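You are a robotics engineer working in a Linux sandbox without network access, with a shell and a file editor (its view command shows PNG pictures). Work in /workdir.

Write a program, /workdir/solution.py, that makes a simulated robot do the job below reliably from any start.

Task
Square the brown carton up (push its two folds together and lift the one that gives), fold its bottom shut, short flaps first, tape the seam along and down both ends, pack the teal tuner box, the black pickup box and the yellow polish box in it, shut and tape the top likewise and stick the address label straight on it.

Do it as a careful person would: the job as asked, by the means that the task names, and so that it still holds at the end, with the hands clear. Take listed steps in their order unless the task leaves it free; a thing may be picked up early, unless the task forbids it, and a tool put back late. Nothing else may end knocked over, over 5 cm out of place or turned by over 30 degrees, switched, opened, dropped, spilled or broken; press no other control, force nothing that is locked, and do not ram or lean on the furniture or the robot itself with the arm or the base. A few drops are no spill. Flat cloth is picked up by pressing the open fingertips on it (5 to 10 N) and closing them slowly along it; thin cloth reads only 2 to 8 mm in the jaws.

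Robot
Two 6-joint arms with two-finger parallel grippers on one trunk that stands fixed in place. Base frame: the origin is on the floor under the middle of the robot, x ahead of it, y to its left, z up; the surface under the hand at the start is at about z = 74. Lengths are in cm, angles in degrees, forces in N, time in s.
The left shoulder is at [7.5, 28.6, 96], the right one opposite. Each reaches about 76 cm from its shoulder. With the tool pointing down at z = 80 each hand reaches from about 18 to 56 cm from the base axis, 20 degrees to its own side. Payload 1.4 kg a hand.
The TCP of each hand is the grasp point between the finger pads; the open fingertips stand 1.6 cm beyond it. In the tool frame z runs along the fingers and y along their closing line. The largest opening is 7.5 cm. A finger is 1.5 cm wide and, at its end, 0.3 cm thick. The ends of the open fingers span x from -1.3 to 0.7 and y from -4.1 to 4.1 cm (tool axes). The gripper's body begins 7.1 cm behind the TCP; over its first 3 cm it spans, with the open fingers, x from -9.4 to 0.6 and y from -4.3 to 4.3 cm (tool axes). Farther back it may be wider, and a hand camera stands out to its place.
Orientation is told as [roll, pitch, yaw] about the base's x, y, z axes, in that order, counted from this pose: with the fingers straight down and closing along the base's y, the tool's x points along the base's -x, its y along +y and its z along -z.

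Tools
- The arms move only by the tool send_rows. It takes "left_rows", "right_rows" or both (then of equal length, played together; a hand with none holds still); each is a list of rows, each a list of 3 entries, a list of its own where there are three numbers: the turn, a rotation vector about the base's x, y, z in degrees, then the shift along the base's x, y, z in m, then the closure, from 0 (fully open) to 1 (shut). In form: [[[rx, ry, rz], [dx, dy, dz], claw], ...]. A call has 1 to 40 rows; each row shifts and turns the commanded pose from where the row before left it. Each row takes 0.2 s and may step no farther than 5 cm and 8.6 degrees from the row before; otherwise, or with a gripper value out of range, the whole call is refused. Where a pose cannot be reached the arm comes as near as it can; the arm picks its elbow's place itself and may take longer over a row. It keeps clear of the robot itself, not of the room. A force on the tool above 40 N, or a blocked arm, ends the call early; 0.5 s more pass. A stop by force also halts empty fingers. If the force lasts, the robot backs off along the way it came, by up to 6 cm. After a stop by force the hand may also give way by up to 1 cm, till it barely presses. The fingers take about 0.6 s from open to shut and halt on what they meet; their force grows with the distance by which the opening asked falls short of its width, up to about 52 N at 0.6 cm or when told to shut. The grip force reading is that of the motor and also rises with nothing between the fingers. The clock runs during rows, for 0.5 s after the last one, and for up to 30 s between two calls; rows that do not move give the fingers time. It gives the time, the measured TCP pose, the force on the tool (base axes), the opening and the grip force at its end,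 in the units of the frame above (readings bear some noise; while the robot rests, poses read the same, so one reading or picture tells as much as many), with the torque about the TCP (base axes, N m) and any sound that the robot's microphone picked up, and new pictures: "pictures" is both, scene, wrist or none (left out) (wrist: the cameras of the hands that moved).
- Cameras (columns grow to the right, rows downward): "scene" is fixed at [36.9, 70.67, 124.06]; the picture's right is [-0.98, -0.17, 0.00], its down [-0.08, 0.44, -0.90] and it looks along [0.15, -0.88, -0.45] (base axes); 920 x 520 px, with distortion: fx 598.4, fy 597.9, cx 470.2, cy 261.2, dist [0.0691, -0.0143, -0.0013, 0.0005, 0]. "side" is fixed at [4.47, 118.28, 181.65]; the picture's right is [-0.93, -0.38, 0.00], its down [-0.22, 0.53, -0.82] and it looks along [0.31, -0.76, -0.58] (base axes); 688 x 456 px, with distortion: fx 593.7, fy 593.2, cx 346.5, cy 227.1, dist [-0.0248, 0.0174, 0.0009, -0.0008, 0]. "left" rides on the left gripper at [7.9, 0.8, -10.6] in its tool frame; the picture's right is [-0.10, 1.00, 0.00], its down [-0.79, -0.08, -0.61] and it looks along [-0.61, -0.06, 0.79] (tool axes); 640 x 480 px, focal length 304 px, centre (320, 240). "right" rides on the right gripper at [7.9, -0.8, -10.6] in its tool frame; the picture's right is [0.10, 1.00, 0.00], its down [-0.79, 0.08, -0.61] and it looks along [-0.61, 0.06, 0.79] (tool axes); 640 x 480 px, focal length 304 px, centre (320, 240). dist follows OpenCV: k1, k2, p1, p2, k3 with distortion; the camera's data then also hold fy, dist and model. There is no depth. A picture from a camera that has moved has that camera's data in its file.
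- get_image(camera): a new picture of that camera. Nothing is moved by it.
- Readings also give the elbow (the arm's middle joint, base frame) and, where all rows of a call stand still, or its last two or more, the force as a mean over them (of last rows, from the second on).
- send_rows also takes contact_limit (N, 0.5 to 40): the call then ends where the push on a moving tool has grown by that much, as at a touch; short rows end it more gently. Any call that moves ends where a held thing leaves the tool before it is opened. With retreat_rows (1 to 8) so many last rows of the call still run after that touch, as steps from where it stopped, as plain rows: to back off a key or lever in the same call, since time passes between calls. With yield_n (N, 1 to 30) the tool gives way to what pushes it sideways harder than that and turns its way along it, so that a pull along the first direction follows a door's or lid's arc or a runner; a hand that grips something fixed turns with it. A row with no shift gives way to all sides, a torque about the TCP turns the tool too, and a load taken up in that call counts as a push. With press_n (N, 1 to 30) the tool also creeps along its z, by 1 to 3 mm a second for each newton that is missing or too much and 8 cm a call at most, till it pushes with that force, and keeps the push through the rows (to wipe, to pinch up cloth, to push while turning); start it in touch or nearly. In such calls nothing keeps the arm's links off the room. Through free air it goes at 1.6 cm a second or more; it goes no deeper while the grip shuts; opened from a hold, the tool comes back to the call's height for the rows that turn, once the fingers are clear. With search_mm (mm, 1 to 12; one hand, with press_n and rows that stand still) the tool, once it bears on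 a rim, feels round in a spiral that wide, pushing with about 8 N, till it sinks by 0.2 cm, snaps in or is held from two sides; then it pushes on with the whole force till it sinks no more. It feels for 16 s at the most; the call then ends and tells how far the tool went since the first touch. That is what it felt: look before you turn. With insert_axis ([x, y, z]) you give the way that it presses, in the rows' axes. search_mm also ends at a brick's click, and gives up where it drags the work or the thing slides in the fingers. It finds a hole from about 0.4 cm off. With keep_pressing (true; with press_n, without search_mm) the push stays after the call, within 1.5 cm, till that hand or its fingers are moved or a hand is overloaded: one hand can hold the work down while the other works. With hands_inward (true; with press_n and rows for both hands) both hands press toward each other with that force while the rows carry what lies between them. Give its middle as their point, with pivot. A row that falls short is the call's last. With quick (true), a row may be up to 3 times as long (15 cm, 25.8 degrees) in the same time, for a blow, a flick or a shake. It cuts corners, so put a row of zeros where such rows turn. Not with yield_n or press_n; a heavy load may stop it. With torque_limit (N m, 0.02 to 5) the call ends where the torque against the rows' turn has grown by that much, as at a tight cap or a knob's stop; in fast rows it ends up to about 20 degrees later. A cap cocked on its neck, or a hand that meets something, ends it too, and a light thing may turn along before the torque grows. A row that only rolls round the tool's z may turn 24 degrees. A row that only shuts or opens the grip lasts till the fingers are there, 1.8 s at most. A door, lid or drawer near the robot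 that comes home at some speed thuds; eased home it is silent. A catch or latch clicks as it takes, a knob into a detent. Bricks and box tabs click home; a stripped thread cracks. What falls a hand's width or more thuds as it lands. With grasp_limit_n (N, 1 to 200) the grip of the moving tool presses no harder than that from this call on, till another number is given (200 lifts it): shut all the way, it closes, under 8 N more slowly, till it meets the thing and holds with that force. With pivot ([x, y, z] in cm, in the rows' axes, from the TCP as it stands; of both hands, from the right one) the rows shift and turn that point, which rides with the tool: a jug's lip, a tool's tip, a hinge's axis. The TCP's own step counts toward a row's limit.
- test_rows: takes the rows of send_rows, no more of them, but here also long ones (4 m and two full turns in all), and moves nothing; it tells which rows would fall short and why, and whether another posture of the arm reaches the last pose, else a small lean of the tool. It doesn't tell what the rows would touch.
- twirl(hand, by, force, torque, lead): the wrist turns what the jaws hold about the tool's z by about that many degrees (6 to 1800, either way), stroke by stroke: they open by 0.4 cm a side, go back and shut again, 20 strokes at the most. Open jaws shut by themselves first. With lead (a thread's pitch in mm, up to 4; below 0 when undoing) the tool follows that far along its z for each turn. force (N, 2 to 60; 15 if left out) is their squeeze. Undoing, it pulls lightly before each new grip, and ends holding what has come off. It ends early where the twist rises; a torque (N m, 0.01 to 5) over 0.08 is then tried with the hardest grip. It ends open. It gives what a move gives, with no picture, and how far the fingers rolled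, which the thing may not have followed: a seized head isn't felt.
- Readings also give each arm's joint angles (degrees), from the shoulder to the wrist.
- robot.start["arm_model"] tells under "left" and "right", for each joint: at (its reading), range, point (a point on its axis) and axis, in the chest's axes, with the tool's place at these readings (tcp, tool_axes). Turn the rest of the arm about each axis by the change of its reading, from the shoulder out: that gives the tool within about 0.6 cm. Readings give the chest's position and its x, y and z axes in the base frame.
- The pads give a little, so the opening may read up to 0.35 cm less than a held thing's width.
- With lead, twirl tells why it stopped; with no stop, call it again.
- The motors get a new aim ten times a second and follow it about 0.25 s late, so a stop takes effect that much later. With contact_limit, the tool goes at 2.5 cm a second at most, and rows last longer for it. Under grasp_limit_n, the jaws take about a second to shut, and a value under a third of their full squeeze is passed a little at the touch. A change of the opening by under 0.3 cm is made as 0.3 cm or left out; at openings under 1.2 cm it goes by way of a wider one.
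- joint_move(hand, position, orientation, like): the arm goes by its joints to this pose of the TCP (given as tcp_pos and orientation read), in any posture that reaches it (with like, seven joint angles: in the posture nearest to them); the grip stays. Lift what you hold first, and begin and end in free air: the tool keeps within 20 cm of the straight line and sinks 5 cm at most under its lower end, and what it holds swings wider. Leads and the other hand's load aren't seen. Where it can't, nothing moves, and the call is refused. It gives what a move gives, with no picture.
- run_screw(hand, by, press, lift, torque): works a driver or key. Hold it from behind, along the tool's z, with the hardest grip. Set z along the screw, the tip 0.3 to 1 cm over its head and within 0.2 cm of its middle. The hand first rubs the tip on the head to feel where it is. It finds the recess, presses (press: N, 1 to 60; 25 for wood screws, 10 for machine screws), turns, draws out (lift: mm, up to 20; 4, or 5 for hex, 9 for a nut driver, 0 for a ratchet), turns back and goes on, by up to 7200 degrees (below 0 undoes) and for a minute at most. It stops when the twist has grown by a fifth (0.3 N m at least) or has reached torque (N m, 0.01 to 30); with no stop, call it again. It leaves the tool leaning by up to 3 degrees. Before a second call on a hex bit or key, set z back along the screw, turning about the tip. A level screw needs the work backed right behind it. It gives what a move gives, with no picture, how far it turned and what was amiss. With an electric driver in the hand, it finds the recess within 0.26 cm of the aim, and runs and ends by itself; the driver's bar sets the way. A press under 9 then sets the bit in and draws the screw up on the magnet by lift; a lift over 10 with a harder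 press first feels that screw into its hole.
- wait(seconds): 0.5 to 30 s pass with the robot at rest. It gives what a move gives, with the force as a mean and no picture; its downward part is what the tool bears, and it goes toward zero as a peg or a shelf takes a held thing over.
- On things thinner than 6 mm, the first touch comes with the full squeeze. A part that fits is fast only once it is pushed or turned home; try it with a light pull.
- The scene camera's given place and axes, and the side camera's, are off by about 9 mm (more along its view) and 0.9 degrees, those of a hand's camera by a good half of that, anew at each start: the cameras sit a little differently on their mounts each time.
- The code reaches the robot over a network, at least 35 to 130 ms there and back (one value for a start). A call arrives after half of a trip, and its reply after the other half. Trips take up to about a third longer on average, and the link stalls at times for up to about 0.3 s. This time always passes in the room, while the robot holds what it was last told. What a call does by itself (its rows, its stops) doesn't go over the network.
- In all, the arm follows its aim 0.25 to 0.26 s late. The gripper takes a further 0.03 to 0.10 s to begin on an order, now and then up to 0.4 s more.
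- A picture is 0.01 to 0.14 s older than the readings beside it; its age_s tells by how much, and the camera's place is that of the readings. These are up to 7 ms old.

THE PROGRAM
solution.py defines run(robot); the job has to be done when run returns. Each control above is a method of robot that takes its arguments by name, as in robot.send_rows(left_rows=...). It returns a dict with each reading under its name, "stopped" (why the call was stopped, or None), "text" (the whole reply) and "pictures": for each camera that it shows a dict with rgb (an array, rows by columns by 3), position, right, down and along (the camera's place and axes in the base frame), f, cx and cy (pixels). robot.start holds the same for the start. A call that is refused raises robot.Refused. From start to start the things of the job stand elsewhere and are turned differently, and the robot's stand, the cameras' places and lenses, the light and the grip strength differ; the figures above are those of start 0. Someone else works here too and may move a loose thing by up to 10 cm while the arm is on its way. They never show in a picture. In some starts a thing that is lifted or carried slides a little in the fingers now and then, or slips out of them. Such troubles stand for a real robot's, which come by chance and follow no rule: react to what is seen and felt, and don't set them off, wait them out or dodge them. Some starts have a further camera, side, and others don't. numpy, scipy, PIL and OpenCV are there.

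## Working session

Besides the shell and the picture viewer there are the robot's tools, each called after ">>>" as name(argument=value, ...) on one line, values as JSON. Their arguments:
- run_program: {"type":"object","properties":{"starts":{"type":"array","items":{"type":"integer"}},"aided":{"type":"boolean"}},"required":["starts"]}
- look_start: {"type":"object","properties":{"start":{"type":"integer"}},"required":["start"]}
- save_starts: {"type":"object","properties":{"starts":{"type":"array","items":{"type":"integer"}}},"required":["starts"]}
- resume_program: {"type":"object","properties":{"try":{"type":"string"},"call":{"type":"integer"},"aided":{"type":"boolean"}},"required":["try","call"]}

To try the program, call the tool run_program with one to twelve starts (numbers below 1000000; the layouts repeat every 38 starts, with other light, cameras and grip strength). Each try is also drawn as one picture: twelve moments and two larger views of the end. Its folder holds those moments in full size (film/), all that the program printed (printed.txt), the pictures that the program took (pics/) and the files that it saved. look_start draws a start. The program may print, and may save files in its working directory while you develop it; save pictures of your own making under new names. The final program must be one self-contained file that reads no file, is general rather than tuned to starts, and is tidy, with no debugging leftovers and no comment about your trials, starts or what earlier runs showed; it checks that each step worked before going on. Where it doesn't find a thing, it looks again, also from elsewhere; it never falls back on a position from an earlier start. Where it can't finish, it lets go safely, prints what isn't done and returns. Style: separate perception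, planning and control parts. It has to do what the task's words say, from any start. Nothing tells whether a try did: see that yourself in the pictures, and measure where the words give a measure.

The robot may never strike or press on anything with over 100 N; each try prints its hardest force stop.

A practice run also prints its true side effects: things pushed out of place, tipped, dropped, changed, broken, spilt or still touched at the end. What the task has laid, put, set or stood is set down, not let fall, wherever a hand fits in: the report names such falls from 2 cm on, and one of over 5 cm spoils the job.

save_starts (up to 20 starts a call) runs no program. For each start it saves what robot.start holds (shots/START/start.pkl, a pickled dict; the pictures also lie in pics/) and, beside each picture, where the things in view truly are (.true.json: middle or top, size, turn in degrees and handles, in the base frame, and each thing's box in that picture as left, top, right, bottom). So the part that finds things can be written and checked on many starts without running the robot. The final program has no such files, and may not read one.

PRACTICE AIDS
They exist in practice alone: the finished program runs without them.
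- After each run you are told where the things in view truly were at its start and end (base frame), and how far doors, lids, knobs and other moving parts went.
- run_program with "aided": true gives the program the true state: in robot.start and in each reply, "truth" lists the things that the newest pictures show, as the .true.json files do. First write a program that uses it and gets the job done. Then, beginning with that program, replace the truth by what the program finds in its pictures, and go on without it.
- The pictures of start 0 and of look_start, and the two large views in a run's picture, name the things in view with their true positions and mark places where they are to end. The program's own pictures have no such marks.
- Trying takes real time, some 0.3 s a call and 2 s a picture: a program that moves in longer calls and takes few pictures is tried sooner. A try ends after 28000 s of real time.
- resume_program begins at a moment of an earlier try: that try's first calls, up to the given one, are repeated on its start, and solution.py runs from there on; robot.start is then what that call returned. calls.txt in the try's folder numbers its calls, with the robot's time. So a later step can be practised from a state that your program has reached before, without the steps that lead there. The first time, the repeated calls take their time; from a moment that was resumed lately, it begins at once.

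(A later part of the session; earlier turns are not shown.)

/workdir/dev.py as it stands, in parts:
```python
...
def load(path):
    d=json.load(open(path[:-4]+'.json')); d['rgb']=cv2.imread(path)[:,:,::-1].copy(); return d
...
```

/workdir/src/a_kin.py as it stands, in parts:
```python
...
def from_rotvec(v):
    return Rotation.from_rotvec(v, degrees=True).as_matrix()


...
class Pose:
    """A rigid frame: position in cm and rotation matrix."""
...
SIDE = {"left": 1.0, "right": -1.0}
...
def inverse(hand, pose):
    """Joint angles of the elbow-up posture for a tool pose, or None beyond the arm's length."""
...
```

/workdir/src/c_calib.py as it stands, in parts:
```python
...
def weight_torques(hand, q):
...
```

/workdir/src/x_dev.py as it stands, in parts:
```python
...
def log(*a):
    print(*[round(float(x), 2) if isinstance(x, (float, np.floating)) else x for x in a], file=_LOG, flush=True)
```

```bash
cd /workdir; cat src/a_kin.py src/b_body.py src/c_calib.py src/x_dev.py
```

```text
import itertools
import math
import numpy as np
import cv2
from scipy.spatial.transform import Rotation
from scipy.optimize import least_squares

# ---------------------------------------------------------------- geometry

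X, Y, Z = np.eye(3)
TOOL_DOWN = np.diag([-1.0, 1.0, -1.0])


def vec(*values):
    return np.array(values, float)


def unit(v):
    return np.asarray(v, float) / np.linalg.norm(v)


def turn(axis, degrees):
    x, y, z = axis
    n = math.sqrt(x * x + y * y + z * z)
    x, y, z = x / n, y / n, z / n
    c, s = math.cos(math.radians(degrees)), math.sin(math.radians(degrees))
    k = 1 - c
    return np.array([[c + x * x * k, x * y * k - z * s, x * z * k + y * s],
                     [x * y * k + z * s, c + y * y * k, y * z * k - x * s],
                     [x * z * k - y * s, y * z * k + x * s, c + z * z * k]])


def rotvec(R):
    return Rotation.from_matrix(R).as_rotvec(degrees=True)


def from_rotvec(v):
    return Rotation.from_rotvec(v, degrees=True).as_matrix()


def from_rpy(rpy):
    return Rotation.from_euler("xyz", rpy, degrees=True).as_matrix() @ TOOL_DOWN


def to_rpy(R):
    return Rotation.from_matrix(R @ TOOL_DOWN).as_euler("xyz", degrees=True)


def tool_axes(along, camera_side):
    """Tool orientation with the fingers along one direction and the camera toward another."""
    z = unit(along)
    x = unit(camera_side - z * np.dot(camera_side, z))
    return np.column_stack([x, np.cross(z, x), z])


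def wrap(degrees, period=360.0):
    return (degrees + period / 2) % period - period / 2


class Pose:
    """A rigid frame: position in cm and rotation matrix."""

    def __init__(self, p=(0, 0, 0), R=None):
        self.p = np.array(p, float)
        self.R = np.eye(3) if R is None else np.array(R, float)

    def __matmul__(self, other):
        return Pose(self.p + self.R @ other.p, self.R @ other.R)

    def __call__(self, *points):
        pts = np.asarray(points[0] if len(points) == 1 else points, float)
        return pts @ self.R.T + self.p

    def inv(self):
        return Pose(-self.R.T @ self.p, self.R.T)

    def shifted(self, d):
        return Pose(self.p + d, self.R)

    def advanced(self, d):
        return Pose(self.p + self.R[:, 2] * d, self.R)

    def turned(self, axis, degrees, about=None):
        T = turn(axis, degrees)
        about = self.p if about is None else about
        return Pose(about + T @ (self.p - about), T @ self.R)

    def toward(self, other, s):
        return Pose(self.p + s * (other.p - self.p), from_rotvec(s * rotvec(other.R @ self.R.T)) @ self.R)

    def gap(self, other):
        return np.linalg.norm(self.p - other.p), np.linalg.norm(rotvec(other.R @ self.R.T))

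    @property
    def yaw(self):
        return math.degrees(math.atan2(self.R[1, 0], self.R[0, 0]))


# ---------------------------------------------------------------- arm kinematics

JOINT_LOW = vec(-148, -88, 2, -88, 2, -118)
JOINT_HIGH = vec(173, 118, 175, 88, 178, 118)
SHOULDER_OUT, SHOULDER_Z, UPPER_ARM, FOREARM, FOREARM_BEND, WRIST_LINK = 2.0, 96.0, 26.4, 25.22, 13.76, 7.4
WRIST_IN_TOOL = vec(-4.4, 0.0, -16.65)
SIDE = {"left": 1.0, "right": -1.0}


def arm_base(hand):
    return vec(6.0, 30.0 * SIDE[hand], SHOULDER_Z)


def arm_points(hand, q):
    """Shoulder, elbow, the two wrist joints and the tool pose at the joint angles q."""
    s = SIDE[hand]
    heading = turn(Z, -s * q[0])
    shoulder = arm_base(hand) + heading @ X * SHOULDER_OUT
    elbow = shoulder + heading @ turn(Y, q[1]) @ Z * UPPER_ARM
    wrist = elbow + heading @ turn(Y, q[1] + q[2] - FOREARM_BEND) @ Z * FOREARM
    link = heading @ turn(Y, q[1] + q[2] + q[3])
    centre = wrist + link @ Z * WRIST_LINK
    R = link @ turn(X, -s * (q[4] - 90)) @ turn(Z, -s * q[5])
    return shoulder, elbow, wrist, centre, Pose(centre - R @ WRIST_IN_TOOL, R)


def forward(hand, q):
    return arm_points(hand, q)[-1]


def inverse(hand, pose):
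    """Joint angles of the elbow-up posture for a tool pose, or None beyond the arm's length."""
    s = SIDE[hand]
    w = pose(WRIST_IN_TOOL) - arm_base(hand)
    azimuth = math.degrees(math.atan2(w[1], w[0]))
    local = turn(Z, -azimuth) @ pose.R
    pitch = math.degrees(math.atan2(local[0, 2], local[2, 2])) % 360
    rest = turn(Y, -pitch) @ local
    swing = math.degrees(math.atan2(-rest[1, 2], rest[2, 2]))
    roll = math.degrees(math.atan2(-rest[0, 1], rest[0, 0]))
    r = math.hypot(w[0], w[1]) - SHOULDER_OUT - WRIST_LINK * math.sin(math.radians(pitch))
    h = w[2] - WRIST_LINK * math.cos(math.radians(pitch))
    c = (r * r + h * h - UPPER_ARM ** 2 - FOREARM ** 2) / (2 * UPPER_ARM * FOREARM)
    if abs(c) > 1:
        return None
    bend = math.acos(c)
    q2 = math.degrees(math.atan2(r, h) - math.atan2(FOREARM * math.sin(bend), UPPER_ARM + FOREARM * c))
    q3 = math.degrees(bend) + FOREARM_BEND
    return vec(-s * azimuth, q2, q3, pitch - q2 - q3, 90 - s * swing, -s * roll)


def joint_margin(hand, pose):
    """Degrees by which a tool pose stays inside the joint ranges; negative where it is out of reach."""
    q = inverse(hand, pose)
    if q is None:
        return -90.0
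    return float(min((q - JOINT_LOW).min(), (JOINT_HIGH - q).min(), q[2] - 24.0))


# ---------------------------------------------------------------- the hand's shape

FINGER_SECTIONS = ((1.6, -1.3, 0.25), (-0.8, -3.0, 0.63), (-3.5, -5.6, 1.6), (-5.3, -7.9, 2.3), (-6.6, -9.5, 2.4))
HOUSING = np.array(
    [(x, y, z) for x in (-9.4, -4.4, 0.6) for y in (-4.3, 0.0, 4.3) for z in (-7.1, -10.1)]
    + [(-4.4 + 3 * math.cos(a), 3 * math.sin(a), z) for a in np.arange(8) * math.pi / 4 for z in (-13.0, -16.5, -20.0)]
    + [(x, y, z) for x, z in ((9.6, -11.0), (8.3, -9.5), (8.3, -12.6), (6.8, -11.0), (3.0, -11.0)) for y in (-1.8, 1.8)])


def finger_points(gap):
    """Outline points of both fingers in the tool frame, the tips first."""
    return np.array([(x, s * (gap / 2 + t), z) for z, low, thick in FINGER_SECTIONS
                     for x in (low, 0.7) for t in (0.0, thick) for s in (-1, 1)])


def hand_points(hand, pose, gap, skip_tips=False):
    """Outline points of a hand and its wrist in the base frame."""
    fingers = finger_points(gap)[16 if skip_tips else 0:]
    points = pose(np.vstack([fingers, HOUSING]))
    q = inverse(hand, pose)
    if q is None:
        return points
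    _, elbow, wrist, centre, _ = arm_points(hand, q)
    link = turn(Z, -SIDE[hand] * q[0]) @ turn(Y, q[1] + q[2] + q[3])
    around = np.vstack([np.eye(3), -np.eye(3)])
    balls = ((centre - link[:, 0] * 6.0, 3.3), (wrist, 4.0), ((wrist + elbow) / 2, 3.0))
    return np.vstack([points] + [middle + radius * around for middle, radius in balls])


class Block:
    """An oriented box: the pose of its middle and its size."""

    def __init__(self, pose, size):
        self.pose = pose
        self.size = np.array(size, float)

    def distance(self, points):
        """Signed distance of the nearest of the points."""
        d = np.abs(self.pose.inv()(points)) - self.size / 2
        return float((np.linalg.norm(np.maximum(d, 0), axis=-1) + np.minimum(d.max(axis=-1), 0)).min())


# ---------------------------------------------------------------- perception: the arms' own errors

CAMERA_MOUNT = {"left": Pose((7.95, 0.78, -10.65), from_rotvec((-28.45, -31.34, 91.8))),
                "right": Pose((7.95, -0.78, -10.65), from_rotvec((-30.6, -27.7, 81.12)))}
GRIPPER_OUTLINE = np.array([(228, 180), (252, 215), (250, 372), (290, 372), (294, 326), (372, 322), (364, 186),
                            (396, 170), (456, 246), (528, 304), (558, 360), (512, 480), (118, 480), (115, 404),
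                            (60, 345), (158, 272)])
GEAR_PLAY = vec(0.0, 0.11, 0.11, 0.11, 0.13, 0.0)
GEAR_GIVE = vec(0.0, 0.025, 0.03, 0.3, 0.3, 0.0)


def joint_axes(hand, q):
    """A point on each joint's axis, the axes and the tool pose."""
    s = SIDE[hand]
    shoulder, elbow, wrist, centre, tool = arm_points(hand, q)
    heading = turn(Z, -s * q[0])
    swing = heading @ turn(Y, q[1] + q[2] + q[3])[:, 0]
    points = np.array([arm_base(hand), shoulder, elbow, wrist, centre, centre])
    return points, np.array([-s * Z, heading[:, 1], heading[:, 1], heading[:, 1], -s * swing, -s * tool.R[:, 2]]), tool


def joint_torques(hand, q, force, at):
    """Torques in N m that a force on the tool puts on the joints."""
    points, axes, _ = joint_axes(hand, q)
    return (np.cross(at - points, force) * axes).sum(axis=1) / 100


def weight_torques(hand, q):
    points, axes, tool = joint_axes(hand, q)
    masses = ((2, 1.4, (points[1] + points[2]) / 2), (3, 1.0, (points[2] + points[3]) / 2), (3, 0.45, points[3]),
              (4, 0.4, points[4]), (6, 0.7, tool(-3.5, 0, -9)))
    torques = np.zeros(6)
    for joints, mass, at in masses:
        lever = at - points[:joints]
        torques[:joints] += 0.0981 * mass * (lever[:, 0] * axes[:joints, 1] - lever[:, 1] * axes[:joints, 0])
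    return torques


class ArmModel:
    """Links an arm's readings to where its tool and camera truly are."""

    SPREAD = vec(1.0, 1.0, 1.0, 1.0, 1.0, 3.0, 0.35, 0.35, 0.35, 0.4, 0.4, 0.4)

    def __init__(self, hand, errors=None):
        self.hand = hand
        self.errors = np.zeros(12) if errors is None else np.array(errors, float)
        nominal = CAMERA_MOUNT[hand]
        self.mount = Pose(nominal.p + self.errors[6:9], from_rotvec(self.errors[9:]) @ nominal.R)

    def joint_errors(self, q):
        torques = weight_torques(self.hand, q)
        return self.errors[:6] + GEAR_PLAY * np.tanh(torques / 0.05) + GEAR_GIVE * torques

    def tool(self, readings):
        return forward(self.hand, readings + self.joint_errors(readings))

    def camera(self, readings):
        return self.tool(readings) @ self.mount

    def readings(self, pose):
        q = inverse(self.hand, pose)
        return None if q is None else q - self.joint_errors(q)


class View:
    """One picture of a hand camera with the joint readings at which it was taken."""

    def __init__(self, hand, picture, readings, model):
        self.hand = hand
        self.rgb = np.ascontiguousarray(picture["rgb"], np.uint8)
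        self.f, self.centre = float(picture["f"]), vec(picture["cx"] - 0.5, picture["cy"] - 0.5)
        self.readings = readings
        self.pose = model.camera(readings)
        outline = GRIPPER_OUTLINE if hand == "left" else GRIPPER_OUTLINE * (-1, 1) + (640, 0)
        self.free = cv2.fillPoly(np.ones(self.rgb.shape[:2], np.uint8), [outline.astype(np.int32)], 0)

    def project(self, points):
        local = self.pose.inv()(points)
        return self.centre + self.f * local[..., :2] / np.maximum(local[..., 2:], 0.5)

    def local_rays(self, pixels):
        flat = (np.asarray(pixels, float) - self.centre) / self.f
        rays = np.concatenate([flat, np.ones(flat.shape[:-1] + (1,))], axis=-1)
        return rays / np.linalg.norm(rays, axis=-1, keepdims=True)


def match_features(views):
    """Corresponding points of all pairs of views: the views' numbers and the rays in the cameras' frames."""
    sift = cv2.SIFT_create(1500, contrastThreshold=0.012)
    rays, codes = [], []
    for view in views:
        spots, code = sift.detectAndCompute(cv2.cvtColor(view.rgb, cv2.COLOR_RGB2GRAY), view.free)
        code = np.ones((0, 128), np.float32) if code is None else code
        rays.append(view.local_rays(np.reshape([spot.pt for spot in spots], (-1, 2)) - 0.25))
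        codes.append(np.sqrt(code / code.sum(axis=1, keepdims=True)))
    found = []
    for i, j in itertools.combinations(range(len(views)), 2):
        if min(len(codes[i]), len(codes[j])) < 20:
            continue
        likeness = codes[i] @ codes[j].T
        rows, best, back = np.arange(len(likeness)), likeness.argmax(axis=1), likeness.argmax(axis=0)
        first = 1 - likeness[rows, best]
        likeness[rows, best] = 0
        keep = rows[(first < 0.6 * (1 - likeness.max(axis=1))) & (back[best] == rows)]
        if len(keep) >= 12:
            found.append(np.column_stack([np.full(len(keep), i), np.full(len(keep), j), rays[i][keep], rays[j][best[keep]]]))
    found = np.vstack(found) if found else np.zeros((0, 8))
    return found[:, 0].astype(int), found[:, 1].astype(int), found[:, 2:5], found[:, 5:]


def ray_misses(cameras, matches):
    """By what angle matched rays miss each other, and how that changes with both cameras' poses."""
    i, j, a, b = matches
    places, axes = np.array([c.p for c in cameras]), np.array([c.R for c in cameras])
    a, b = np.einsum("nij,nj->ni", axes[i], a), np.einsum("nij,nj->ni", axes[j], b)
    base = places[j] - places[i]
    ta, bt, ab = np.cross(base, a), np.cross(b, base), np.cross(a, b)
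    norm = np.sqrt((ta ** 2 + bt ** 2).sum(axis=1, keepdims=True)) + 1e-6
    miss = (base * ab).sum(axis=1, keepdims=True) / norm
    by_shift = ab / norm - miss * base / (base ** 2).sum(axis=1, keepdims=True)
    slopes = np.zeros((len(i), len(cameras), 6))
    slopes[np.arange(len(i)), i] = np.hstack([-by_shift, np.radians(np.cross(a, bt) / norm)])
    slopes[np.arange(len(i)), j] = np.hstack([by_shift, np.radians(np.cross(b, ta) / norm)])
    return miss[:, 0], slopes.reshape(len(i), -1)


def calibrate(views, matches):
    """Fits both arms' joint and camera errors to the matched rays. Returns the models and the sound matches."""
    count = len(views)
    spread = np.concatenate([ArmModel.SPREAD] * 2 + [vec(0.05, 0.05, 0.05, 0.1, 0.1, 0.1)] * count)
    chain = np.hstack([np.zeros((6 * count, 24)), np.eye(6 * count)])
    first = {hand: 12 * k for k, hand in enumerate(SIDE)}
    for n, view in enumerate(views):
        nominal = ArmModel(view.hand).camera(view.readings)
        for k, step in enumerate(np.eye(12) * 0.1):
            moved = ArmModel(view.hand, step).camera(view.readings)
            chain[6 * n:6 * n + 6, first[view.hand] + k] = 10 * np.r_[moved.p - nominal.p, rotvec(moved.R @ nominal.R.T)]
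    x = np.zeros(len(spread))
    for step in range(28):
        models = {hand: ArmModel(hand, x[k:k + 12]) for hand, k in first.items()}
        cameras = [models[view.hand].camera(view.readings) for view in views]
        cameras = [Pose(c.p + d[:3], from_rotvec(d[3:]) @ c.R) for c, d in zip(cameras, x[24:].reshape(-1, 6))]
        miss, slopes = ray_misses(cameras, matches)
        scale = max(0.0025, 0.1 * 0.8 ** step)
        weight = 1 / (1 + (miss / scale) ** 2) / scale
        slopes *= weight[:, None]
        normal = chain.T @ (slopes.T @ slopes) @ chain + np.diag(spread ** -2)
        x -= np.linalg.solve(normal, chain.T @ (slopes.T @ (miss * weight)) + x / spread ** 2)
    for view, camera in zip(views, cameras):
        view.pose = camera
    return models, tuple(part[np.abs(miss) < 0.003] for part in matches)


def triangulate(views, matches):
    """Places of those matched points that were seen from well apart."""
    i, j, a, b = matches
    places, axes = np.array([v.pose.p for v in views]), np.array([v.pose.R for v in views])
    a, b = np.einsum("nij,nj->ni", axes[i], a), np.einsum("nij,nj->ni", axes[j], b)
    across = np.cross(a, b)
    size = (across ** 2).sum(axis=1)
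    depth = (np.cross(places[j] - places[i], b) * across).sum(axis=1) / (size + 1e-12)
    return (places[i] + a * depth[:, None])[(size > 0.03) & (depth > 8) & (depth < 70)]
# ---- development helpers (not part of the final program)
import time, pickle
np.set_printoptions(precision=2, suppress=True, linewidth=200)
_LOG = open("log.txt", "w")
def log(*a):
    print(*[round(float(x), 2) if isinstance(x, (float, np.floating)) else x for x in a], file=_LOG, flush=True)
```

```bash
cd /workdir; cat exp/ctl0.py exp/e11.py exp/e12.py exp/e16.py exp/e18.py; cat dev.py mont.py
```

```text
CAMERA_IN_TOOL = {
    "left": Pose((7.9, 0.8, -10.6), Rotation.from_matrix(np.array([[-0.10, 1.0, 0.0], [-0.79, -0.08, -0.61], [-0.61, -0.06, 0.79]]).T).as_matrix()),
    "right": Pose((7.9, -0.8, -10.6), Rotation.from_matrix(np.array([[0.10, 1.0, 0.0], [-0.79, 0.08, -0.61], [-0.61, 0.06, 0.79]]).T).as_matrix()),
}
class Rig:
    def __init__(s, robot):
        s.robot = robot; s.r = robot.start; s.truth = {}; s.n = 0; s._wall = None
        s.cmd = {h: s.pose(h) for h in SIDE}
        s.claw = {h: 0.0 if s.r[h + "_finger_gap"] > 7 else 1.0 for h in SIDE}
        s.note(s.r)
    def note(s, r):
        s.r = r
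        s.take(r)
    def pose(s, h):
        return Pose(s.r[h + "_tcp_pos"], from_rpy(s.r[h + "_orientation"]))
    def q(s, h):
        return np.delete(s.r[h + "_joint angles"], 2)
    def play(s, paths, tag="", **opts):
        """paths: hand -> list of (Pose, claw), all of one length"""
        n = len(next(iter(paths.values())))
        pics = opts.pop("pictures", None)
        for h, p in paths.items():
            m = min(joint_margin(h, P) for P, _ in p)
            if m < 1: log("  !! margin", h, m, inverse(h, p[-1][0]))
        for i in range(0, n, 40):
            kw = dict(opts)
            for h, p in paths.items():
                rows = []
                for P, c in p[i:i + 40]:
                    rows.append([list(map(float, rotvec(P.R @ s.cmd[h].R.T))), list(map(float, (P.p - s.cmd[h].p) / 100)), float(c)])
                    s.cmd[h] = P; s.claw[h] = c
                kw[h + "_rows"] = rows
            if pics and i + 40 >= n: kw["pictures"] = pics
            r = s.robot.send_rows(**kw); s.note(r); s.n += 1
            for h in paths:
                P = s.pose(h)
                log(f"#{s.n} t{r['t']} {tag} {h[0]} at", P.p, to_rpy(P.R).round(0), "err", P.p - s.cmd[h].p, rotvec(P.R @ s.cmd[h].R.T).round(1), "F", r[h + "_force"], "gap", r[h + "_finger_gap"], r["stopped"] or "")
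            extra = [l for l in r["text"].split("\n") if not any(l.startswith(k) for k in ("t:", "left_", "right_", "chest", "left joints", "right joints", "truth"))]
            extra = [l[:150] for l in extra if not l.startswith("stops so far")]
            if extra: log("    ", extra)
            if r["stopped"] or "out of reach" in r["text"]:
                for h in paths: s.cmd[h] = s.pose(h)
                break
        return r
    def move(s, left=None, right=None, step=3.0, ang=6.0, joint=False, claw=None, hold=0, **opts):
        goals = {h: (g if isinstance(g, list) else [g]) for h, g in (("left", left), ("right", right)) if g is not None}
        claw = claw or {}
        m = max(len(g) for g in goals.values())
        paths = {h: [] for h in goals}; cur = {h: s.cmd[h] for h in goals}
        for k in range(m):
            nxt = {h: g[min(k, len(g) - 1)] for h, g in goals.items()}
            n = 1
            while True:
                seg = {}
                for h in goals:
                    if joint:
                        qa, qb = inverse(h, cur[h]), inverse(h, nxt[h])
                        seg[h] = [forward(h, qa + (qb - qa) * (j + 1) / n) for j in range(n)]
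                    else:
                        seg[h] = [cur[h].toward(nxt[h], (j + 1) / n) for j in range(n)]
                worst = max(max(a.gap(b)[0] / step, a.gap(b)[1] / ang) for h in goals for a, b in zip([cur[h]] + seg[h], seg[h]))
                if worst <= 1.001: break
                n = max(n + 1, int(n * worst))
            for h in goals: paths[h] += [(P, claw.get(h, s.claw[h])) for P in seg[h]]
            cur = nxt
        for h in goals: paths[h] += [paths[h][-1]] * hold
        return s.play(paths, **opts)
    def go(s, h, goal, c=None, **k):
        return s.move(**{h: goal}, claw=None if c is None else {h: c}, **k)
    def grip(s, h, c, n=3, **k):
        return s.play({h: [(s.cmd[h], c)] * n}, **k)
    def pic(s, *cams):
        out = {}
        for c in cams:
            r = s.robot.get_image(camera=c); s.n += 1
            s.take(r)
            out[c] = r["pictures"][c]
        return out
    def wall(s):
        return s._wall
    def take(s, r):
        for t in r.get("truth", []) or []:
            s.truth[t["name"]] = t
            if t["name"].endswith("wall"): s._wall = round(180 - t["now"], 1) if "back" in t["name"] else t["now"]
    def state(s, gun=False):
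        T = s.truth; c = T.get("brown carton", {})
        log("   carton", c.get("centre"), c.get("yaw"), c.get("tilt"), "wall", s.wall(), "B", [T.get(f"brown carton {w} bottom flap", {}).get("now") for w in ("left", "right", "front", "back")], "T", [T.get(f"brown carton {w} top flap", {}).get("now") for w in ("left", "right", "front", "back")])
        for k in (("red tape gun",) if gun else ()):
            if k in T: log("   ", k, T[k]["centre"], T[k]["yaw"], T[k]["tilt"], T[k].get("handles"))

def look_pose(h, eye, target, row=130, near=None):
    best = None
    d = unit(np.asarray(target, float) - eye)
    for roll in range(0, 360, 10):
        ref = turn(d, roll) @ unit(np.cross(d, vec(0.1, 0.2, 0.97)))
        C = np.column_stack([ref, np.cross(d, ref), d]) @ turn(X, -math.degrees(math.atan((240 - row) / 303.5)))
        P = Pose(eye, C) @ CAMERA_IN_TOOL[h].inv()
        m = joint_margin(h, P)
        if P.p[2] < 84: m = min(m, P.p[2] - 84)
        if best is None or m > best[0]: best = (m, P)
    return best

STIFF = vec(330, 380, 400, 20, 14, 14)
def loaded(h, P, F, at=None):
    at = P.advanced(1.6).p if at is None else at
    q = inverse(h, P); loc = P.inv()(at); J = np.zeros((3, 6))
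    for i in range(6):
        d = np.zeros(6); d[i] = 0.01
        J[:, i] = (forward(h, q + d)(loc) - forward(h, q)(loc)) / math.radians(0.01) / 100
    return forward(h, q + np.degrees(J.T @ F / STIFF))
def run(robot):
    g = Rig(robot)
    def frame():
        c = g.truth["brown carton"]; return Pose(c["centre"][:2] + [74.0], turn(Z, c["yaw"]))
    C = frame(); ex, ey = C.R[:, 0], C.R[:, 1]
    RT = vec(0, -3.75, 1.6)
    def tip(p, lean=0, off=vec(0, 0, 1.6)):
        R = turn(ey, lean) @ tool_axes(-Z, -ey)
        return Pose(p - R @ off, R)
    LL, RL = -30, 18
    g.move(left=tip(C(-13, 0, 10), LL), right=tip(C(29, 0, 10), RL, RT), claw={"left": 1, "right": 0}, joint=True)
    g.move(left=tip(C(-12.3, 0, 1.5), LL), right=tip(C(28.2, 0, 2), RL, RT))
    def arc(ph, s, rl, r=16, F=0, deep=0.0):
        a = math.radians(ph)
        p = C(11 + s + r * math.cos(a) + 0.1, 0, 0.35 + r * math.sin(a))
        return loaded("right", tip(p, rl, RT - Z * deep), unit(C(-11 + s, 0, 0) - p) * F, at=p)
    for zt in (0.9, 1.15, 0.65):
        log("==", zt)
        C = frame()
        g.move(left=tip(C(-12.0, 0, 0.9), LL), right=tip(C(28.0, 0, zt), RL, RT), step=0.4)
        g.move(left=tip(C(-10.7, 0, 0.8), LL), step=0.3)
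        g.move(left=loaded("left", tip(C(-10.7, 0, 0.6), LL), -Z * 8), step=0.3)
        dz = 0
        for x in (27.8, 27.4, 27.0):
            dz -= 0.8 * (C.inv()(g.pose("right")(RT))[2] - zt)
            g.move(right=tip(C(x, 0, zt + dz), RL, RT), step=0.3)
        p = C(27, 0, zt + dz)
        g.move(right=loaded("right", tip(p, RL, RT), -ex * 8, p), step=0.3, ang=1)
        p = g.pose("right")(RT) + Z * 2.5
        g.move(right=loaded("right", tip(p, RL, RT), -ex * 10, p), step=0.4, ang=1); g.pic("right"); g.state()
        for F in (18, 26):
            r = g.move(right=loaded("right", tip(p, RL, RT), -ex * F, p), step=0.4, ang=1.5, hold=1, pictures="wrist"); g.state()
        if g.wall() > 5: break
        g.move(right=loaded("right", tip(p, RL, RT), -ex * 4, p), step=0.8); g.move(right=tip(p - Z * 2.5 + ex, RL, RT), step=0.6)
        g.pic("left")
    C = Pose(frame().p, C.R)
    for ph, F in [(22, 18), (34, 12), (48, 6), (62, 3)]:
        g.move(right=arc(ph, 0, 18, 16, F, deep=0.2 + ph / 200), step=0.8, pictures="wrist"); g.state()
    g.move(left=tip(C(-11.3, 0, 2.5), -33), step=0.8)
    for ph, s, ll, rl, deep in [(75, 3, -35, 12, 0.8), (88, 6, -40, 2, 1.2), (100, 8, -45, -8, 1.5)]:
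        g.move(left=tip(C(-11.3 + s + 2.5 / math.tan(math.radians(ph)), 0, 2.5), ll), right=arc(ph, s, rl, 16, 2, deep), step=1.0, pictures="wrist"); g.state()
    g.move(left=tip(C(-10, 0, 7), -45), step=2)
    g.move(left=tip(C(-22, 0, 20), -20), step=3)
    for ph in (112, 125, 135, 142):
        g.move(right=arc(ph, 8, -8, 15.8, 0, 1.5), step=1.0, pictures="wrist"); g.state()
    g.move(right=[arc(ph, 8, -8, 15.8, 0, 1.5) for ph in (130, 115, 100, 90)], step=1.5, pictures="scene"); g.state()
    g.move(right=g.cmd["right"].shifted(Z * 6 + ex), pictures="scene"); g.state()
def run(robot):
    g = Rig(robot)
    C = Pose((46.5, 6.8, 74.0), turn(Z, -90)); ex, ey = C.R[:, 0], C.R[:, 1]
    RT = vec(0.3, -3.75, 1.6); LT = vec(0, 0, 1.6)
    def tip(p, lean=0, off=LT, tilt=0):
        R = turn(ex, tilt) @ turn(ey, lean) @ tool_axes(-Z, -ey)
        return Pose(p - R @ off, R)
    def arc(ph, s, rl, F=0, N=0, tilt=25):
        a = math.radians(ph)
        p = C(11 + s + 16 * math.cos(a) + 0.1, 0, 0.2 + 16 * math.sin(a))
        return loaded("right", tip(p, rl, RT, tilt), unit(C(-11 + s, 0, 0) - p) * F - Z * N, at=p)
    g.cmd["right"] = Pose((46.54, -7.81, 90.79), from_rpy([20, 0, -0.2])); g.cmd["left"] = loaded("left", tip(Pose((46.5, 5.5, 74), C.R)(-10.7, 0, 0.6), -30), -Z * 8)
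    for ph, s, lz, ll, rl, tilt, N in [(62, 0, 1.3, -33, 17, 8, 0), (72, 5, 1.3, -35, 15, 15, 0), (86, 10, 1.3, -39, 12, 22, 0), (100, 14, 1.0, -43, 8, 25, 0), (102, 14, 0.7, -43, -4, 25, 8)]:
        g.move(left=loaded("left", tip(C(-11.3 + s, 0, lz), ll), ex * 8), right=arc(ph, s, rl, 9, N, tilt), step=1.0, ang=3, pictures="wrist"); g.state()
    g.move(left=tip(C(-2, 0, 2), -45), right=arc(102, 14, -4, 4, 10), step=1, pictures="wrist"); g.state()
    g.move(left=tip(C(-12, 0, 14), -30), step=3)
    for ph in (112, 125, 135, 142):
        g.move(right=arc(ph, 14, -4, 0, 10), step=1.0, pictures="wrist"); g.state()
    g.move(right=[arc(ph, 14, -4, 0, 6) for ph in (130, 115, 100, 90)], step=1.5, pictures="scene"); g.state()
    g.move(right=g.cmd["right"].shifted(Z * 4 + ex), pictures="scene"); g.state()
def hp(h, c, psi, th, out=0.0, F=0, L=38):
    s = SIDE[h]; T = turn(Z, psi); n = -s * T @ Y
    p = vec(*c) - n * (11.3 + out)
    if h == "left": th = 36 + (th - 45) * 0.05
    R = T @ turn(Y, -th) @ turn(X, -s * L) @ TOOL_DOWN
    P = Pose(p - R @ vec(-0.3, 0, 1.6), R)
    return loaded(h, P, n * F, at=p) if F else P
def roll(g, c0, psi, path, F=11, adj=vec(0, 0, 0)):
    def both(items, out=0.0, F=0):
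        return {h: [hp(h, c + (adj if h == "left" else 0), psi, th, out, F) for c, th in items] for h in SIDE}
    t0 = 30
    g.move(**both([(c0 + Z * 5, t0)], out=4), joint=True, claw={"right": 1, "left": 1})
    g.move(**both([(c0, t0)], out=2))
    g.move(**both([(c0, t0)], out=-0.6), step=0.7)
    g.move(**both([(c0, t0)], out=-0.4, F=F), step=0.7, ang=2, pictures="scene"); g.state()
    n = turn(Z, psi) @ Y
    sep = (g.pose("left")(-0.3, 0, 1.6) - g.pose("right")(-0.3, 0, 1.6)) @ n
    out = sep / 2 - 11.3; log("sep", sep)
    for c, th in path:
        g.move(**both([(c, th)], out=out, F=F), step=1.0, ang=4, pictures="scene"); g.state()
    g.move(**both([(c, th)], out=2), step=0.7, pictures="both"); g.state()
def run(robot):
    g = Rig(robot)
    f = turn(Z, -33) @ X
    c0 = vec(44.0, 3.15, 81.5) - f * 4.2
    at = lambda d, z: vec(*(c0 + f * d)[:2], z)
    g.move(right=g.cmd["right"].shifted(vec(-2, -3, 5)))
    roll(g, c0, -33, [(at(0, 87), 15), (at(1, 91), -10), (at(2, 93.5), -35), (at(3.5, 93.5), -45), (at(3.5, 91.2), -45)], adj=vec(0, 0, 0.4))
def run(robot):
    g = Rig(robot)
    rng = np.random.default_rng(1)
    shelf = Block(Pose((0, 0, 86)), (40, 120, 14))
    park = {h: Pose((30, 38 * SIDE[h], 100), TOOL_DOWN) for h in SIDE}
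    g.move(**park, joint=True)
    data = []
    def safe(h, P):
        if joint_margin(h, P) < 6: return False
        pts = hand_points(h, P, 7.5); q = inverse(h, P); s, e, *_ = arm_points(h, q)
        cam = P(8.3, 0, -11)
        if min(np.linalg.norm(cam - (s + (e - s) * t)) for t in np.linspace(-0.2, 1, 8)) < 9: return False
        return pts[:, 2].min() > 83.5 and shelf.distance(pts) > 0 and (pts[:, 0] - 0.4 * (pts[:, 2] - 74)).max() < 56 and np.abs(pts[:, 1]).max() < 48 and (pts[:, 1] * SIDE[h]).min() > -22
    for h in SIDE:
        n = 0
        while n < 36:
            p = vec(rng.uniform(30, 55), SIDE[h] * rng.uniform(-10, 32), rng.uniform(85, 100))
            R = turn(Z, rng.uniform(-100, 100)) @ turn(Y, -rng.uniform(-5, 75)) @ turn(X, rng.uniform(-40, 40)) @ TOOL_DOWN
            P = Pose(p, R); C = P @ CAMERA_IN_TOOL[h]
            d = C.R @ unit(vec(0, -0.4, 1))
            if d[2] > -0.55: continue
            hit = C.p + d * (74 - C.p[2]) / d[2]
            if not (35 < hit[0] < 65 and abs(hit[1]) < 35): continue
            if not safe(h, P): continue
            qa, qb = inverse(h, g.cmd[h]), inverse(h, P)
            if not all(safe(h, forward(h, qa + (qb - qa) * t)) for t in np.linspace(0.1, 0.9, 9)): continue
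            r = g.move(**{h: P}, joint=True, step=4, ang=8, pictures="wrist"); n += 1
            d = r["pictures"][h]
            data.append(dict(hand=h, pic=d, q=g.q(h), pose=(g.pose(h).p, g.pose(h).R), qprev=qa, force=r[h + "_force"], torque=r[h + "_wrist_torque"], truth=r.get("truth")))
        g.move(**{h: park[h]}, joint=True)
    pickle.dump(data, open("calib.pkl", "wb"))
# offline helpers
import json, pickle, glob, os, sys
for _f in ('a_kin','b_body','c_calib'): exec(open(f'/workdir/src/{_f}.py').read())
np.set_printoptions(precision=2, suppress=True, linewidth=200)
def load(path):
    d=json.load(open(path[:-4]+'.json')); d['rgb']=cv2.imread(path)[:,:,::-1].copy(); return d
def campose(d):
    M=np.array([d['right'],d['down'],d['along']],float).T
    return Pose(d['position'],Rotation.from_matrix(M).as_matrix())
def proj(d,pts,P=None):
    P=P or campose(d); c=P.inv()(np.asarray(pts,float))
    return np.stack([d['f']*c[...,0]/c[...,2]+d['cx'],d['f']*c[...,1]/c[...,2]+d['cy']],-1)
def truth(i):
    th={}
    for f in glob.glob(f'/workdir/shots/{i}/pics/*.true.json'):
        for t in json.load(open(f))['things']: th[t['name']]=t
    return th
def draw(im,uv,col=(255,0,0),closed=True):
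    cv2.polylines(im,[np.round(np.asarray(uv)*16).astype(np.int32)],closed,col,1,cv2.LINE_AA,4)
def save(im,name='/workdir/pics/m.png'): cv2.imwrite(name,im[:,:,::-1])
def grid(ims,cols,w=None):
    if w: ims=[cv2.resize(i,(w,int(i.shape[0]*w/i.shape[1])),interpolation=cv2.INTER_AREA) for i in ims]
    h=max(i.shape[0] for i in ims); ww=max(i.shape[1] for i in ims); rows=(len(ims)+cols-1)//cols
    M=np.zeros((rows*h,cols*ww,3),np.uint8)
    for k,i in enumerate(ims): M[(k//cols)*h:(k//cols)*h+i.shape[0],(k%cols)*ww:(k%cols)*ww+i.shape[1]]=i
    return M
#!/usr/bin/env python3
import sys
from PIL import Image, ImageDraw
# usage: mont.py out cols width files...
out,cols,w=sys.argv[1],int(sys.argv[2]),int(sys.argv[3]); fs=sys.argv[4:]
ims=[Image.open(f).convert('RGB') for f in fs]
ims=[im.resize((w,int(im.height*w/im.width)),Image.LANCZOS) for im in ims]
h=max(im.height for im in ims); rows=(len(ims)+cols-1)//cols
M=Image.new('RGB',(w*cols,h*rows))
for k,(im,f) in enumerate(zip(ims,fs)):
    ImageDraw.Draw(im).text((4,4),f.split('/')[-1][:-4],fill=(0,255,0))
    M.paste(im,((k%cols)*w,(k//cols)*h))
M.save(out)
```

```bash
cd /workdir; ls start0/pics shots/35 shots/35/pics; cat shots/35/pics/000_scene.true.json | head -c 3500; ls runs/030_start35 runs/030_start35/film; cat exp/gunsearch.py
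```

```text
shots/35:
pics
start.pkl

shots/35/pics:
000_left.json
000_left.png
000_left.true.json
000_right.json
000_right.png
000_right.true.json
000_scene.json
000_scene.png
000_scene.true.json
000_side.json
000_side.png
000_side.true.json

start0/pics:
000_left.json
000_left.png
000_right.json
000_right.png
000_scene.json
000_scene.png
000_side.json
000_side.png
{"time_s": 0.0, "things": [{"name": "brown carton", "centre": [46.5, 5.5, 74.2], "size": [22.0, 10.1, 0.4], "yaw": -90.0, "tilt": 0, "foot_top_z": [74.0, 74.3], "box": [388, 359, 493, 421]}, {"name": "teal tuner box", "centre": [42.6, -37.8, 76.0], "size": [11.0, 5.5, 4.0], "yaw": 83.0, "tilt": 0, "foot_top_z": [74.0, 78.0], "box": [528, 256, 556, 283]}, {"name": "brown carton inside", "top": [42.0, 5.5, 82.3], "size": [20.8, 14.8], "yaw": -90.0}, {"name": "black pickup box", "centre": [34.5, -32.0, 75.7], "size": [11.5, 5.0, 3.5], "yaw": -90.0, "tilt": 0, "foot_top_z": [74.0, 77.5], "box": [561, 261, 601, 303]}, {"name": "yellow polish box", "centre": [48.4, -27.3, 75.7], "size": [8.5, 4.0, 3.5], "yaw": 3.0, "tilt": 0, "foot_top_z": [74.0, 77.5], "box": [485, 264, 531, 293]}, {"name": "address label", "centre": [63.5, -33.0, 81.5], "size": [7.6, 11.4, 0.0], "yaw": -90.0, "tilt": 0, "foot_top_z": [81.4, 81.6], "box": [420, 222, 482, 242]}, {"name": "brown carton front bottom flap", "centre": [37.4, 5.5, 74.2], "handles": [[34.1, 9.1, 74.2]], "moves": "turns", "axis": [0.0, 1.0, 0.0], "pivot": [41.4, 5.5, 74.2], "now": 0.0, "shut_open": [90.0, 0.0], "box": [452, 355, 547, 434]}, {"name": "brown carton left bottom flap", "centre": [37.8, 8.5, 74.8], "handles": [[34.5, 5.9, 74.9]], "moves": "turns", "axis": [0.0, -1.0, 0.03], "pivot": [41.8, 8.5, 74.8], "now": 0.0, "shut_open": [90.0, 0.0], "box": [449, 359, 534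, 430]}, {"name": "brown carton back bottom flap", "centre": [37.4, -10.5, 75.1], "handles": [[34.1, -14.1, 75.1]], "moves": "turns", "axis": [0.0, -1.0, 0.0], "pivot": [41.4, -10.5, 75.1], "now": 0.0, "shut_open": [90.0, 0.0], "box": [491, 300, 573, 369]}, {"name": "brown carton left wall", "centre": [46.5, 8.5, 74.8], "moves": "turns", "axis": [-1.0, 0.0, 0.0], "pivot": [46.5, 0.5, 74.9], "now": 2.0, "shut_open": [90.0, 0.0], "box": [391, 346, 488, 418]}, {"name": "brown carton back wall", "centre": [46.5, -10.5, 75.1], "moves": "turns", "axis": [-1.0, 0.0, 0.0], "pivot": [46.5, -21.5, 74.9], "now": 178.0, "shut_open": [90.0, 0.0], "box": [434, 290, 533, 359]}, {"name": "brown carton back top flap", "centre": [55.6, -10.5, 75.1], "handles": [[58.9, -10.5, 75.1]], "moves": "turns", "axis": [0.0, 1.0, 0.0], "pivot": [51.6, -10.5, 75.1], "now": 0.0, "shut_open": [90.0, 0.0], "box": [394, 284, 482, 345]}, {"name": "brown carton left top flap", "centre": [55.2, 8.5, 74.8], "handles": [[58.5, 8.5, 74.8]], "moves": "turns", "axis": [0.0, 1.0, -0.03], "pivot": [51.2, 8.5, 74.8], "now": 0.0, "shut_open": [90.0, 0.0], "box": [347, 337, 436, 402]}, {"name": "brown carton front top flap", "centre": [55.6, 5.5, 74.2], "handles": [[58.9, 5.5, 74.2]], "moves": "turns", "axis": [0.0, -1.0, 0.0], "pivot": [51.6, 5.5, 74.2], "now": 0.0, "shut_open": [90.0, 0.0], "box": [344, 337, 434, 403]}, {"name": "red tape gun", "centre": [48.9, 27.2, 76.9], "size": [30.7, 12.5, 5.8], "yaw": 5.0, "tilt": 0, "foot_top_z": [74.0, 79.8], "handles": [[39.7, 24.7, 76.9]], "box": [283, 377, 480, 479]}, {"name": "label feeder", "centre": [66.1, -33.0, 77.7], "size": [12.0, 11.8, 7.5], "yaw": -90.0, "tilt": 0, "foot_top_z": [74.0, 81.5], "box": [404, 217, 474, 276]}]}runs/030_start35:
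ba.pkl
calib.pkl
calls.txt
edges.pkl
film
film.png
full.pkl
log.txt
pics
printed.txt
solution.py
tracks.pkl

runs/030_start35/film:
00_0s.png
01_12s.png
02_34s.png
03_47s.png
04_62s.png
05_82s.png
06_96s.png
07_119s.png
08_135s.png
09_155s.png
10_188s.png
11_199s.png
exec(open('/workdir/dev.py').read())
ROLLER=vec(14.15,-5.05,0)
def grasp(flip,al,xg):
    z=vec(math.sin(math.radians(al)),0,-math.cos(math.radians(al)))
    return Pose((xg,-1.7,0),tool_axes(z, X if flip else -X))
def gun_at(p,e,h):
    a=math.radians(h); hd=e*math.cos(a)+Z*math.sin(a); zg=np.cross(Z,e); R=np.column_stack([-hd,np.cross(zg,-hd),zg])
    return Pose(p-R@ROLLER,R)
def path(c,psi,top,h0=85):
    e=turn(Z,psi)@X; c=vec(*c,top); L=12.5
    return [gun_at(c-e*(L+3)-Z*5,e,h0),gun_at(c-e*L-Z*5,e,h0),gun_at(c-e*L+Z*1.2,e,h0),gun_at(c+Z*1.2,e,55),gun_at(c+e*L+Z*1.2,e,35),gun_at(c+e*L-Z*5,e,35),gun_at(c+e*L-Z*5,e,62)]
res=[]
guns=[Pose((36,22,76.9),turn(Z,5)),Pose((52,22,76.9),turn(Z,-2)),Pose((52,33,76.9),turn(Z,10)),Pose((40,34,76.9),turn(Z,0))]
for hand in ('left','right'):
  for flip in (0,1):
    for al in (-45,-30,-15,0,15,30,45,55):
        G=grasp(flip,al,-6)
        pick=min(joint_margin('left',g@G) for g in guns)
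        best=[]
        for psi in range(0,360,15):
            for c in ((42,-6),(42,0),(42,6),(48,0)):
                m=min(joint_margin(hand,P@G) for top in (92.3,84.5) for P in path(c,psi,top))
                best.append((round(m),psi,c))
        best.sort(reverse=True)
        print(hand,'flip' if flip else 'nat',al,'pick',round(pick),best[:3])
```

View /workdir/start0/pics/000_scene.png

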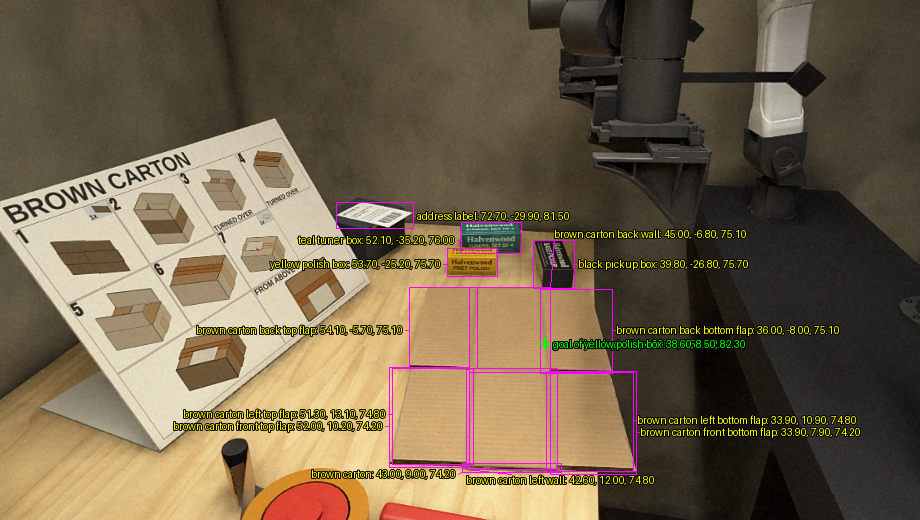

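```bash
cd /workdir; cat > /tmp/lag.py <<'E'
exec(open('/workdir/dev.py').read())
import re
for run in ('030_start35','030_start12'):
    data=pickle.load(open(f'runs/{run}/calib.pkl','rb'))
    lines=[l for l in open(f'runs/{run}/log.txt') if l.startswith('#')]
    recs={}
    for l in lines:
        a=[np.array(x.split(),float) for x in re.findall(r'\[([^\]]*)\]',l)]
        recs[tuple(a[0].round(2))]=a
    for h in SIDE:
        E=[];D=[];W=[]
        for d in data:
            if d['hand']!=h: continue
            a=recs.get(tuple(np.round(d['pose'][0],2)))
            if a is None: continue
            P=Pose(*d['pose']); C=Pose(P.p-a[2],from_rotvec(-a[3])@P.R)
            qc=inverse(h,C); qm=inverse(h,P)
            E.append(qm-qc); D.append(qc-d['qprev']); W.append(weight_torques(h,qc))
        E,D,W=map(np.array,(E,D,W))
        print(run,h,len(E),'std',E.std(0))
        for j in range(6):
            A=np.c_[np.ones(len(E)),np.tanh(D[:,j]/2),W[:,j]]
            x=np.linalg.lstsq(A,E[:,j],rcond=None)[0]
            print('  j',j,x.round(3),'res',(E[:,j]-A@x).std().round(3),'Wmean',W[:,j].mean().round(2))
E
python3 /tmp/lag.py; head -5 runs/030_start35/log.txt; python3 -c "
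import pickle;d=pickle.load(open('/workdir/shots/35/start.pkl','rb'));print(d.keys());print(d['text'][:1500])"
```

```text
#1 t3.4  l at [29.98 38.06 99.81] [ 0. -0.  0.] err [-0.02  0.06 -0.19] [ 0.5 -0.3  0.3] F [0.7, -0.3, 0.1] gap 7.49 
#1 t3.4  r at [ 30.05 -37.99  99.89] [-0. -0. -0.] err [ 0.05  0.01 -0.11] [-0.4 -0.3 -0.3] F [1.7, -0.2, 0.2] gap 7.49 
#2 t6.4  l at [42.75 29.79 87.17] [ -6. -19.  89.] err [-0.05 -0.13  0.01] [-0.4  0.3 -0.5] F [-0.4, 0.6, 2.1] gap 7.49 
#3 t9.5  l at [38.21 23.09 89.53] [-7. -6. -9.] err [-0.03 -0.02 -0.02] [ 0.2 -0.2  0.1] F [2.9, -0.4, -0.4] gap 7.49 
#4 t12.1  l at [54.83  0.01 88.86] [ 21. -16. -85.] err [-0.07 -0.21  0.01] [-0.   0.3  0.1] F [-2.2, 2.1, -0.4] gap 7.49 
dict_keys(['stopped', 'text', 't', 'left_tcp_pos', 'left_orientation', 'left_force', 'left_wrist_torque', 'left_finger_gap', 'left_gripper_force', 'left_joint angles', 'left_elbow', 'right_tcp_pos', 'right_orientation', 'right_force', 'right_wrist_torque', 'right_finger_gap', 'right_gripper_force', 'right_joint angles', 'right_elbow', 'chest position', 'chest axes', 'pictures', 'arm_model'])
t: 0.0
left_tcp_pos: [27.21, 3.52, 95.57]
left_orientation: [0.0, -0.4, -0.3]
left_force: [-0.3, 0.7, 0.8]
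left_wrist_torque: [-0.05, -0.02, 0.0]
left_finger_gap: 7.49
left_gripper_force: 0.1
left_joint angles: [46.1, 21.2, 0.0, 84.9, 73.7, 90.3, 45.8]
left_elbow: [13.99, 21.7, 120.6]
right_tcp_pos: [32.83, -21.98, 98.62]
right_orientation: [0.4, -0.2, 0.3]
right_force: [-1.0, 0.2, -0.8]
right_wrist_torque: [0.02, 0.01, 0.03]
right_finger_gap: 7.49
right_gripper_force: 0.1
right_joint angles: [14.3, 10.7, 0.0, 91.4, 77.6, 89.7, 14.0]
right_elbow: [12.69, -28.29, 121.9]
chest position: [0.0, 0.02, 96.01]
chest axes: [[1.0, 0.0, 0.0], [0.0, 1.0, 0.0], [0.0, 0.0, 1.0]]Traceback (most recent call last):
  File "/tmp/lag.py", line 8, in <module>
    a=[np.array(x.split(),float) for x in re.findall(r'\[([^\]]*)\]',l)]
       ~~~~~~~~^^^^^^^^^^^^^^^^^
ValueError: could not convert string to float: '0.7,'
```

```bash
cd /workdir; sed -i "s/np.array(x.split(),float)/np.array(x.replace(',',' ').split(),float)/" /tmp/lag.py; python3 /tmp/lag.py; python3 -c "
import pickle
for i in range(0,38,4):
  d=pickle.load(open(f'/workdir/shots/{i}/start.pkl','rb'));print(d['chest position'],d['left_tcp_pos'],d['right_tcp_pos'],list(d['pictures']))"
```

```text
030_start35 left 36 std [0.19 0.26 0.4  0.4  0.31 0.43]
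  j 0 [ 0.09 -0.03  0.  ] res 0.189 Wmean 0.0
  j 1 [-0.04 -0.16  0.02] res 0.236 Wmean 7.72
  j 2 [ 0.91 -0.   -0.18] res 0.397 Wmean 5.23
  j 3 [-0.06 -0.28 -0.08] res 0.308 Wmean 0.38
  j 4 [ 0.03 -0.2   0.69] res 0.168 Wmean -0.05
  j 5 [-0.01 -0.36  0.88] res 0.224 Wmean 0.0
030_start35 right 36 std [0.14 0.28 0.38 0.39 0.34 0.35]
  j 0 [ 0.04 -0.04  0.  ] res 0.133 Wmean 0.0
  j 1 [ 0.14 -0.14 -0.01] res 0.226 Wmean 8.11
  j 2 [-0.79 -0.15  0.17] res 0.345 Wmean 5.26
  j 3 [-0.09 -0.25  0.05] res 0.299 Wmean 0.36
  j 4 [-0.01 -0.28  0.37] res 0.138 Wmean -0.01
  j 5 [-0.03 -0.31  0.74] res 0.173 Wmean -0.01
030_start12 left 36 std [0.22 0.31 0.45 0.36 0.36 0.41]
  j 0 [ 0.09 -0.12  0.  ] res 0.186 Wmean 0.0
  j 1 [ 0.45 -0.1  -0.04] res 0.256 Wmean 7.72
  j 2 [-2.38 -0.12  0.43] res 0.416 Wmean 5.23
  j 3 [ 0.14 -0.23 -0.4 ] res 0.308 Wmean 0.38
  j 4 [ 0.09 -0.3   0.47] res 0.131 Wmean -0.05
  j 5 [ 0.06 -0.34  0.83] res 0.216 Wmean 0.0
030_start12 right 36 std [0.15 0.34 0.39 0.39 0.33 0.36]
  j 0 [-0.01 -0.08  0.  ] res 0.136 Wmean 0.0
  j 1 [ 0.07 -0.23 -0.01] res 0.239 Wmean 8.11
  j 2 [ 1.26 -0.23 -0.24] res 0.307 Wmean 5.26
  j 3 [-0.08 -0.24  0.21] res 0.282 Wmean 0.36
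  j 4 [-0.06 -0.24  0.62] res 0.147 Wmean -0.01
  j 5 [-0.17 -0.33 -2.21] res 0.158 Wmean -0.01
[-0.0, 0.0, 95.99] [26.34, 7.0, 100.68] [30.74, -24.84, 100.88] ['scene', 'right', 'left', 'side']
[0.01, 0.01, 95.99] [27.23, 1.25, 98.25] [37.58, -30.13, 95.57] ['scene', 'right', 'left', 'side']
[-0.0, 0.01, 96.01] [27.43, -0.16, 95.59] [26.55, -37.84, 95.56] ['scene', 'right', 'left', 'side']
[0.0, 0.01, 95.99] [27.41, -0.81, 98.19] [28.21, -27.61, 100.59] ['scene', 'right', 'left', 'side']
[0.0, 0.01, 96.0] [27.41, -0.28, 95.57] [28.28, -27.46, 99.32] ['scene', 'right', 'left', 'side']
[-0.0, 0.01, 95.99] [26.7, 5.8, 100.11] [32.23, -22.84, 95.55] ['scene', 'right', 'left', 'side']
[-0.0, 0.0, 96.0] [27.01, 3.9, 95.62] [33.65, -20.7, 95.58] ['scene', 'right', 'left', 'side']
[0.01, 0.0, 95.98] [27.3, 2.52, 97.58] [33.23, -33.9, 99.86] ['scene', 'right', 'left', 'side']
[-0.01, -0.0, 95.99] [26.98, 4.83, 95.55] [32.84, -21.92, 99.36] ['scene', 'right', 'left', 'side']
[-0.01, 0.01, 96.0] [27.37, 1.47, 95.59] [31.96, -23.2, 102.83] ['scene', 'right', 'left', 'side']
```

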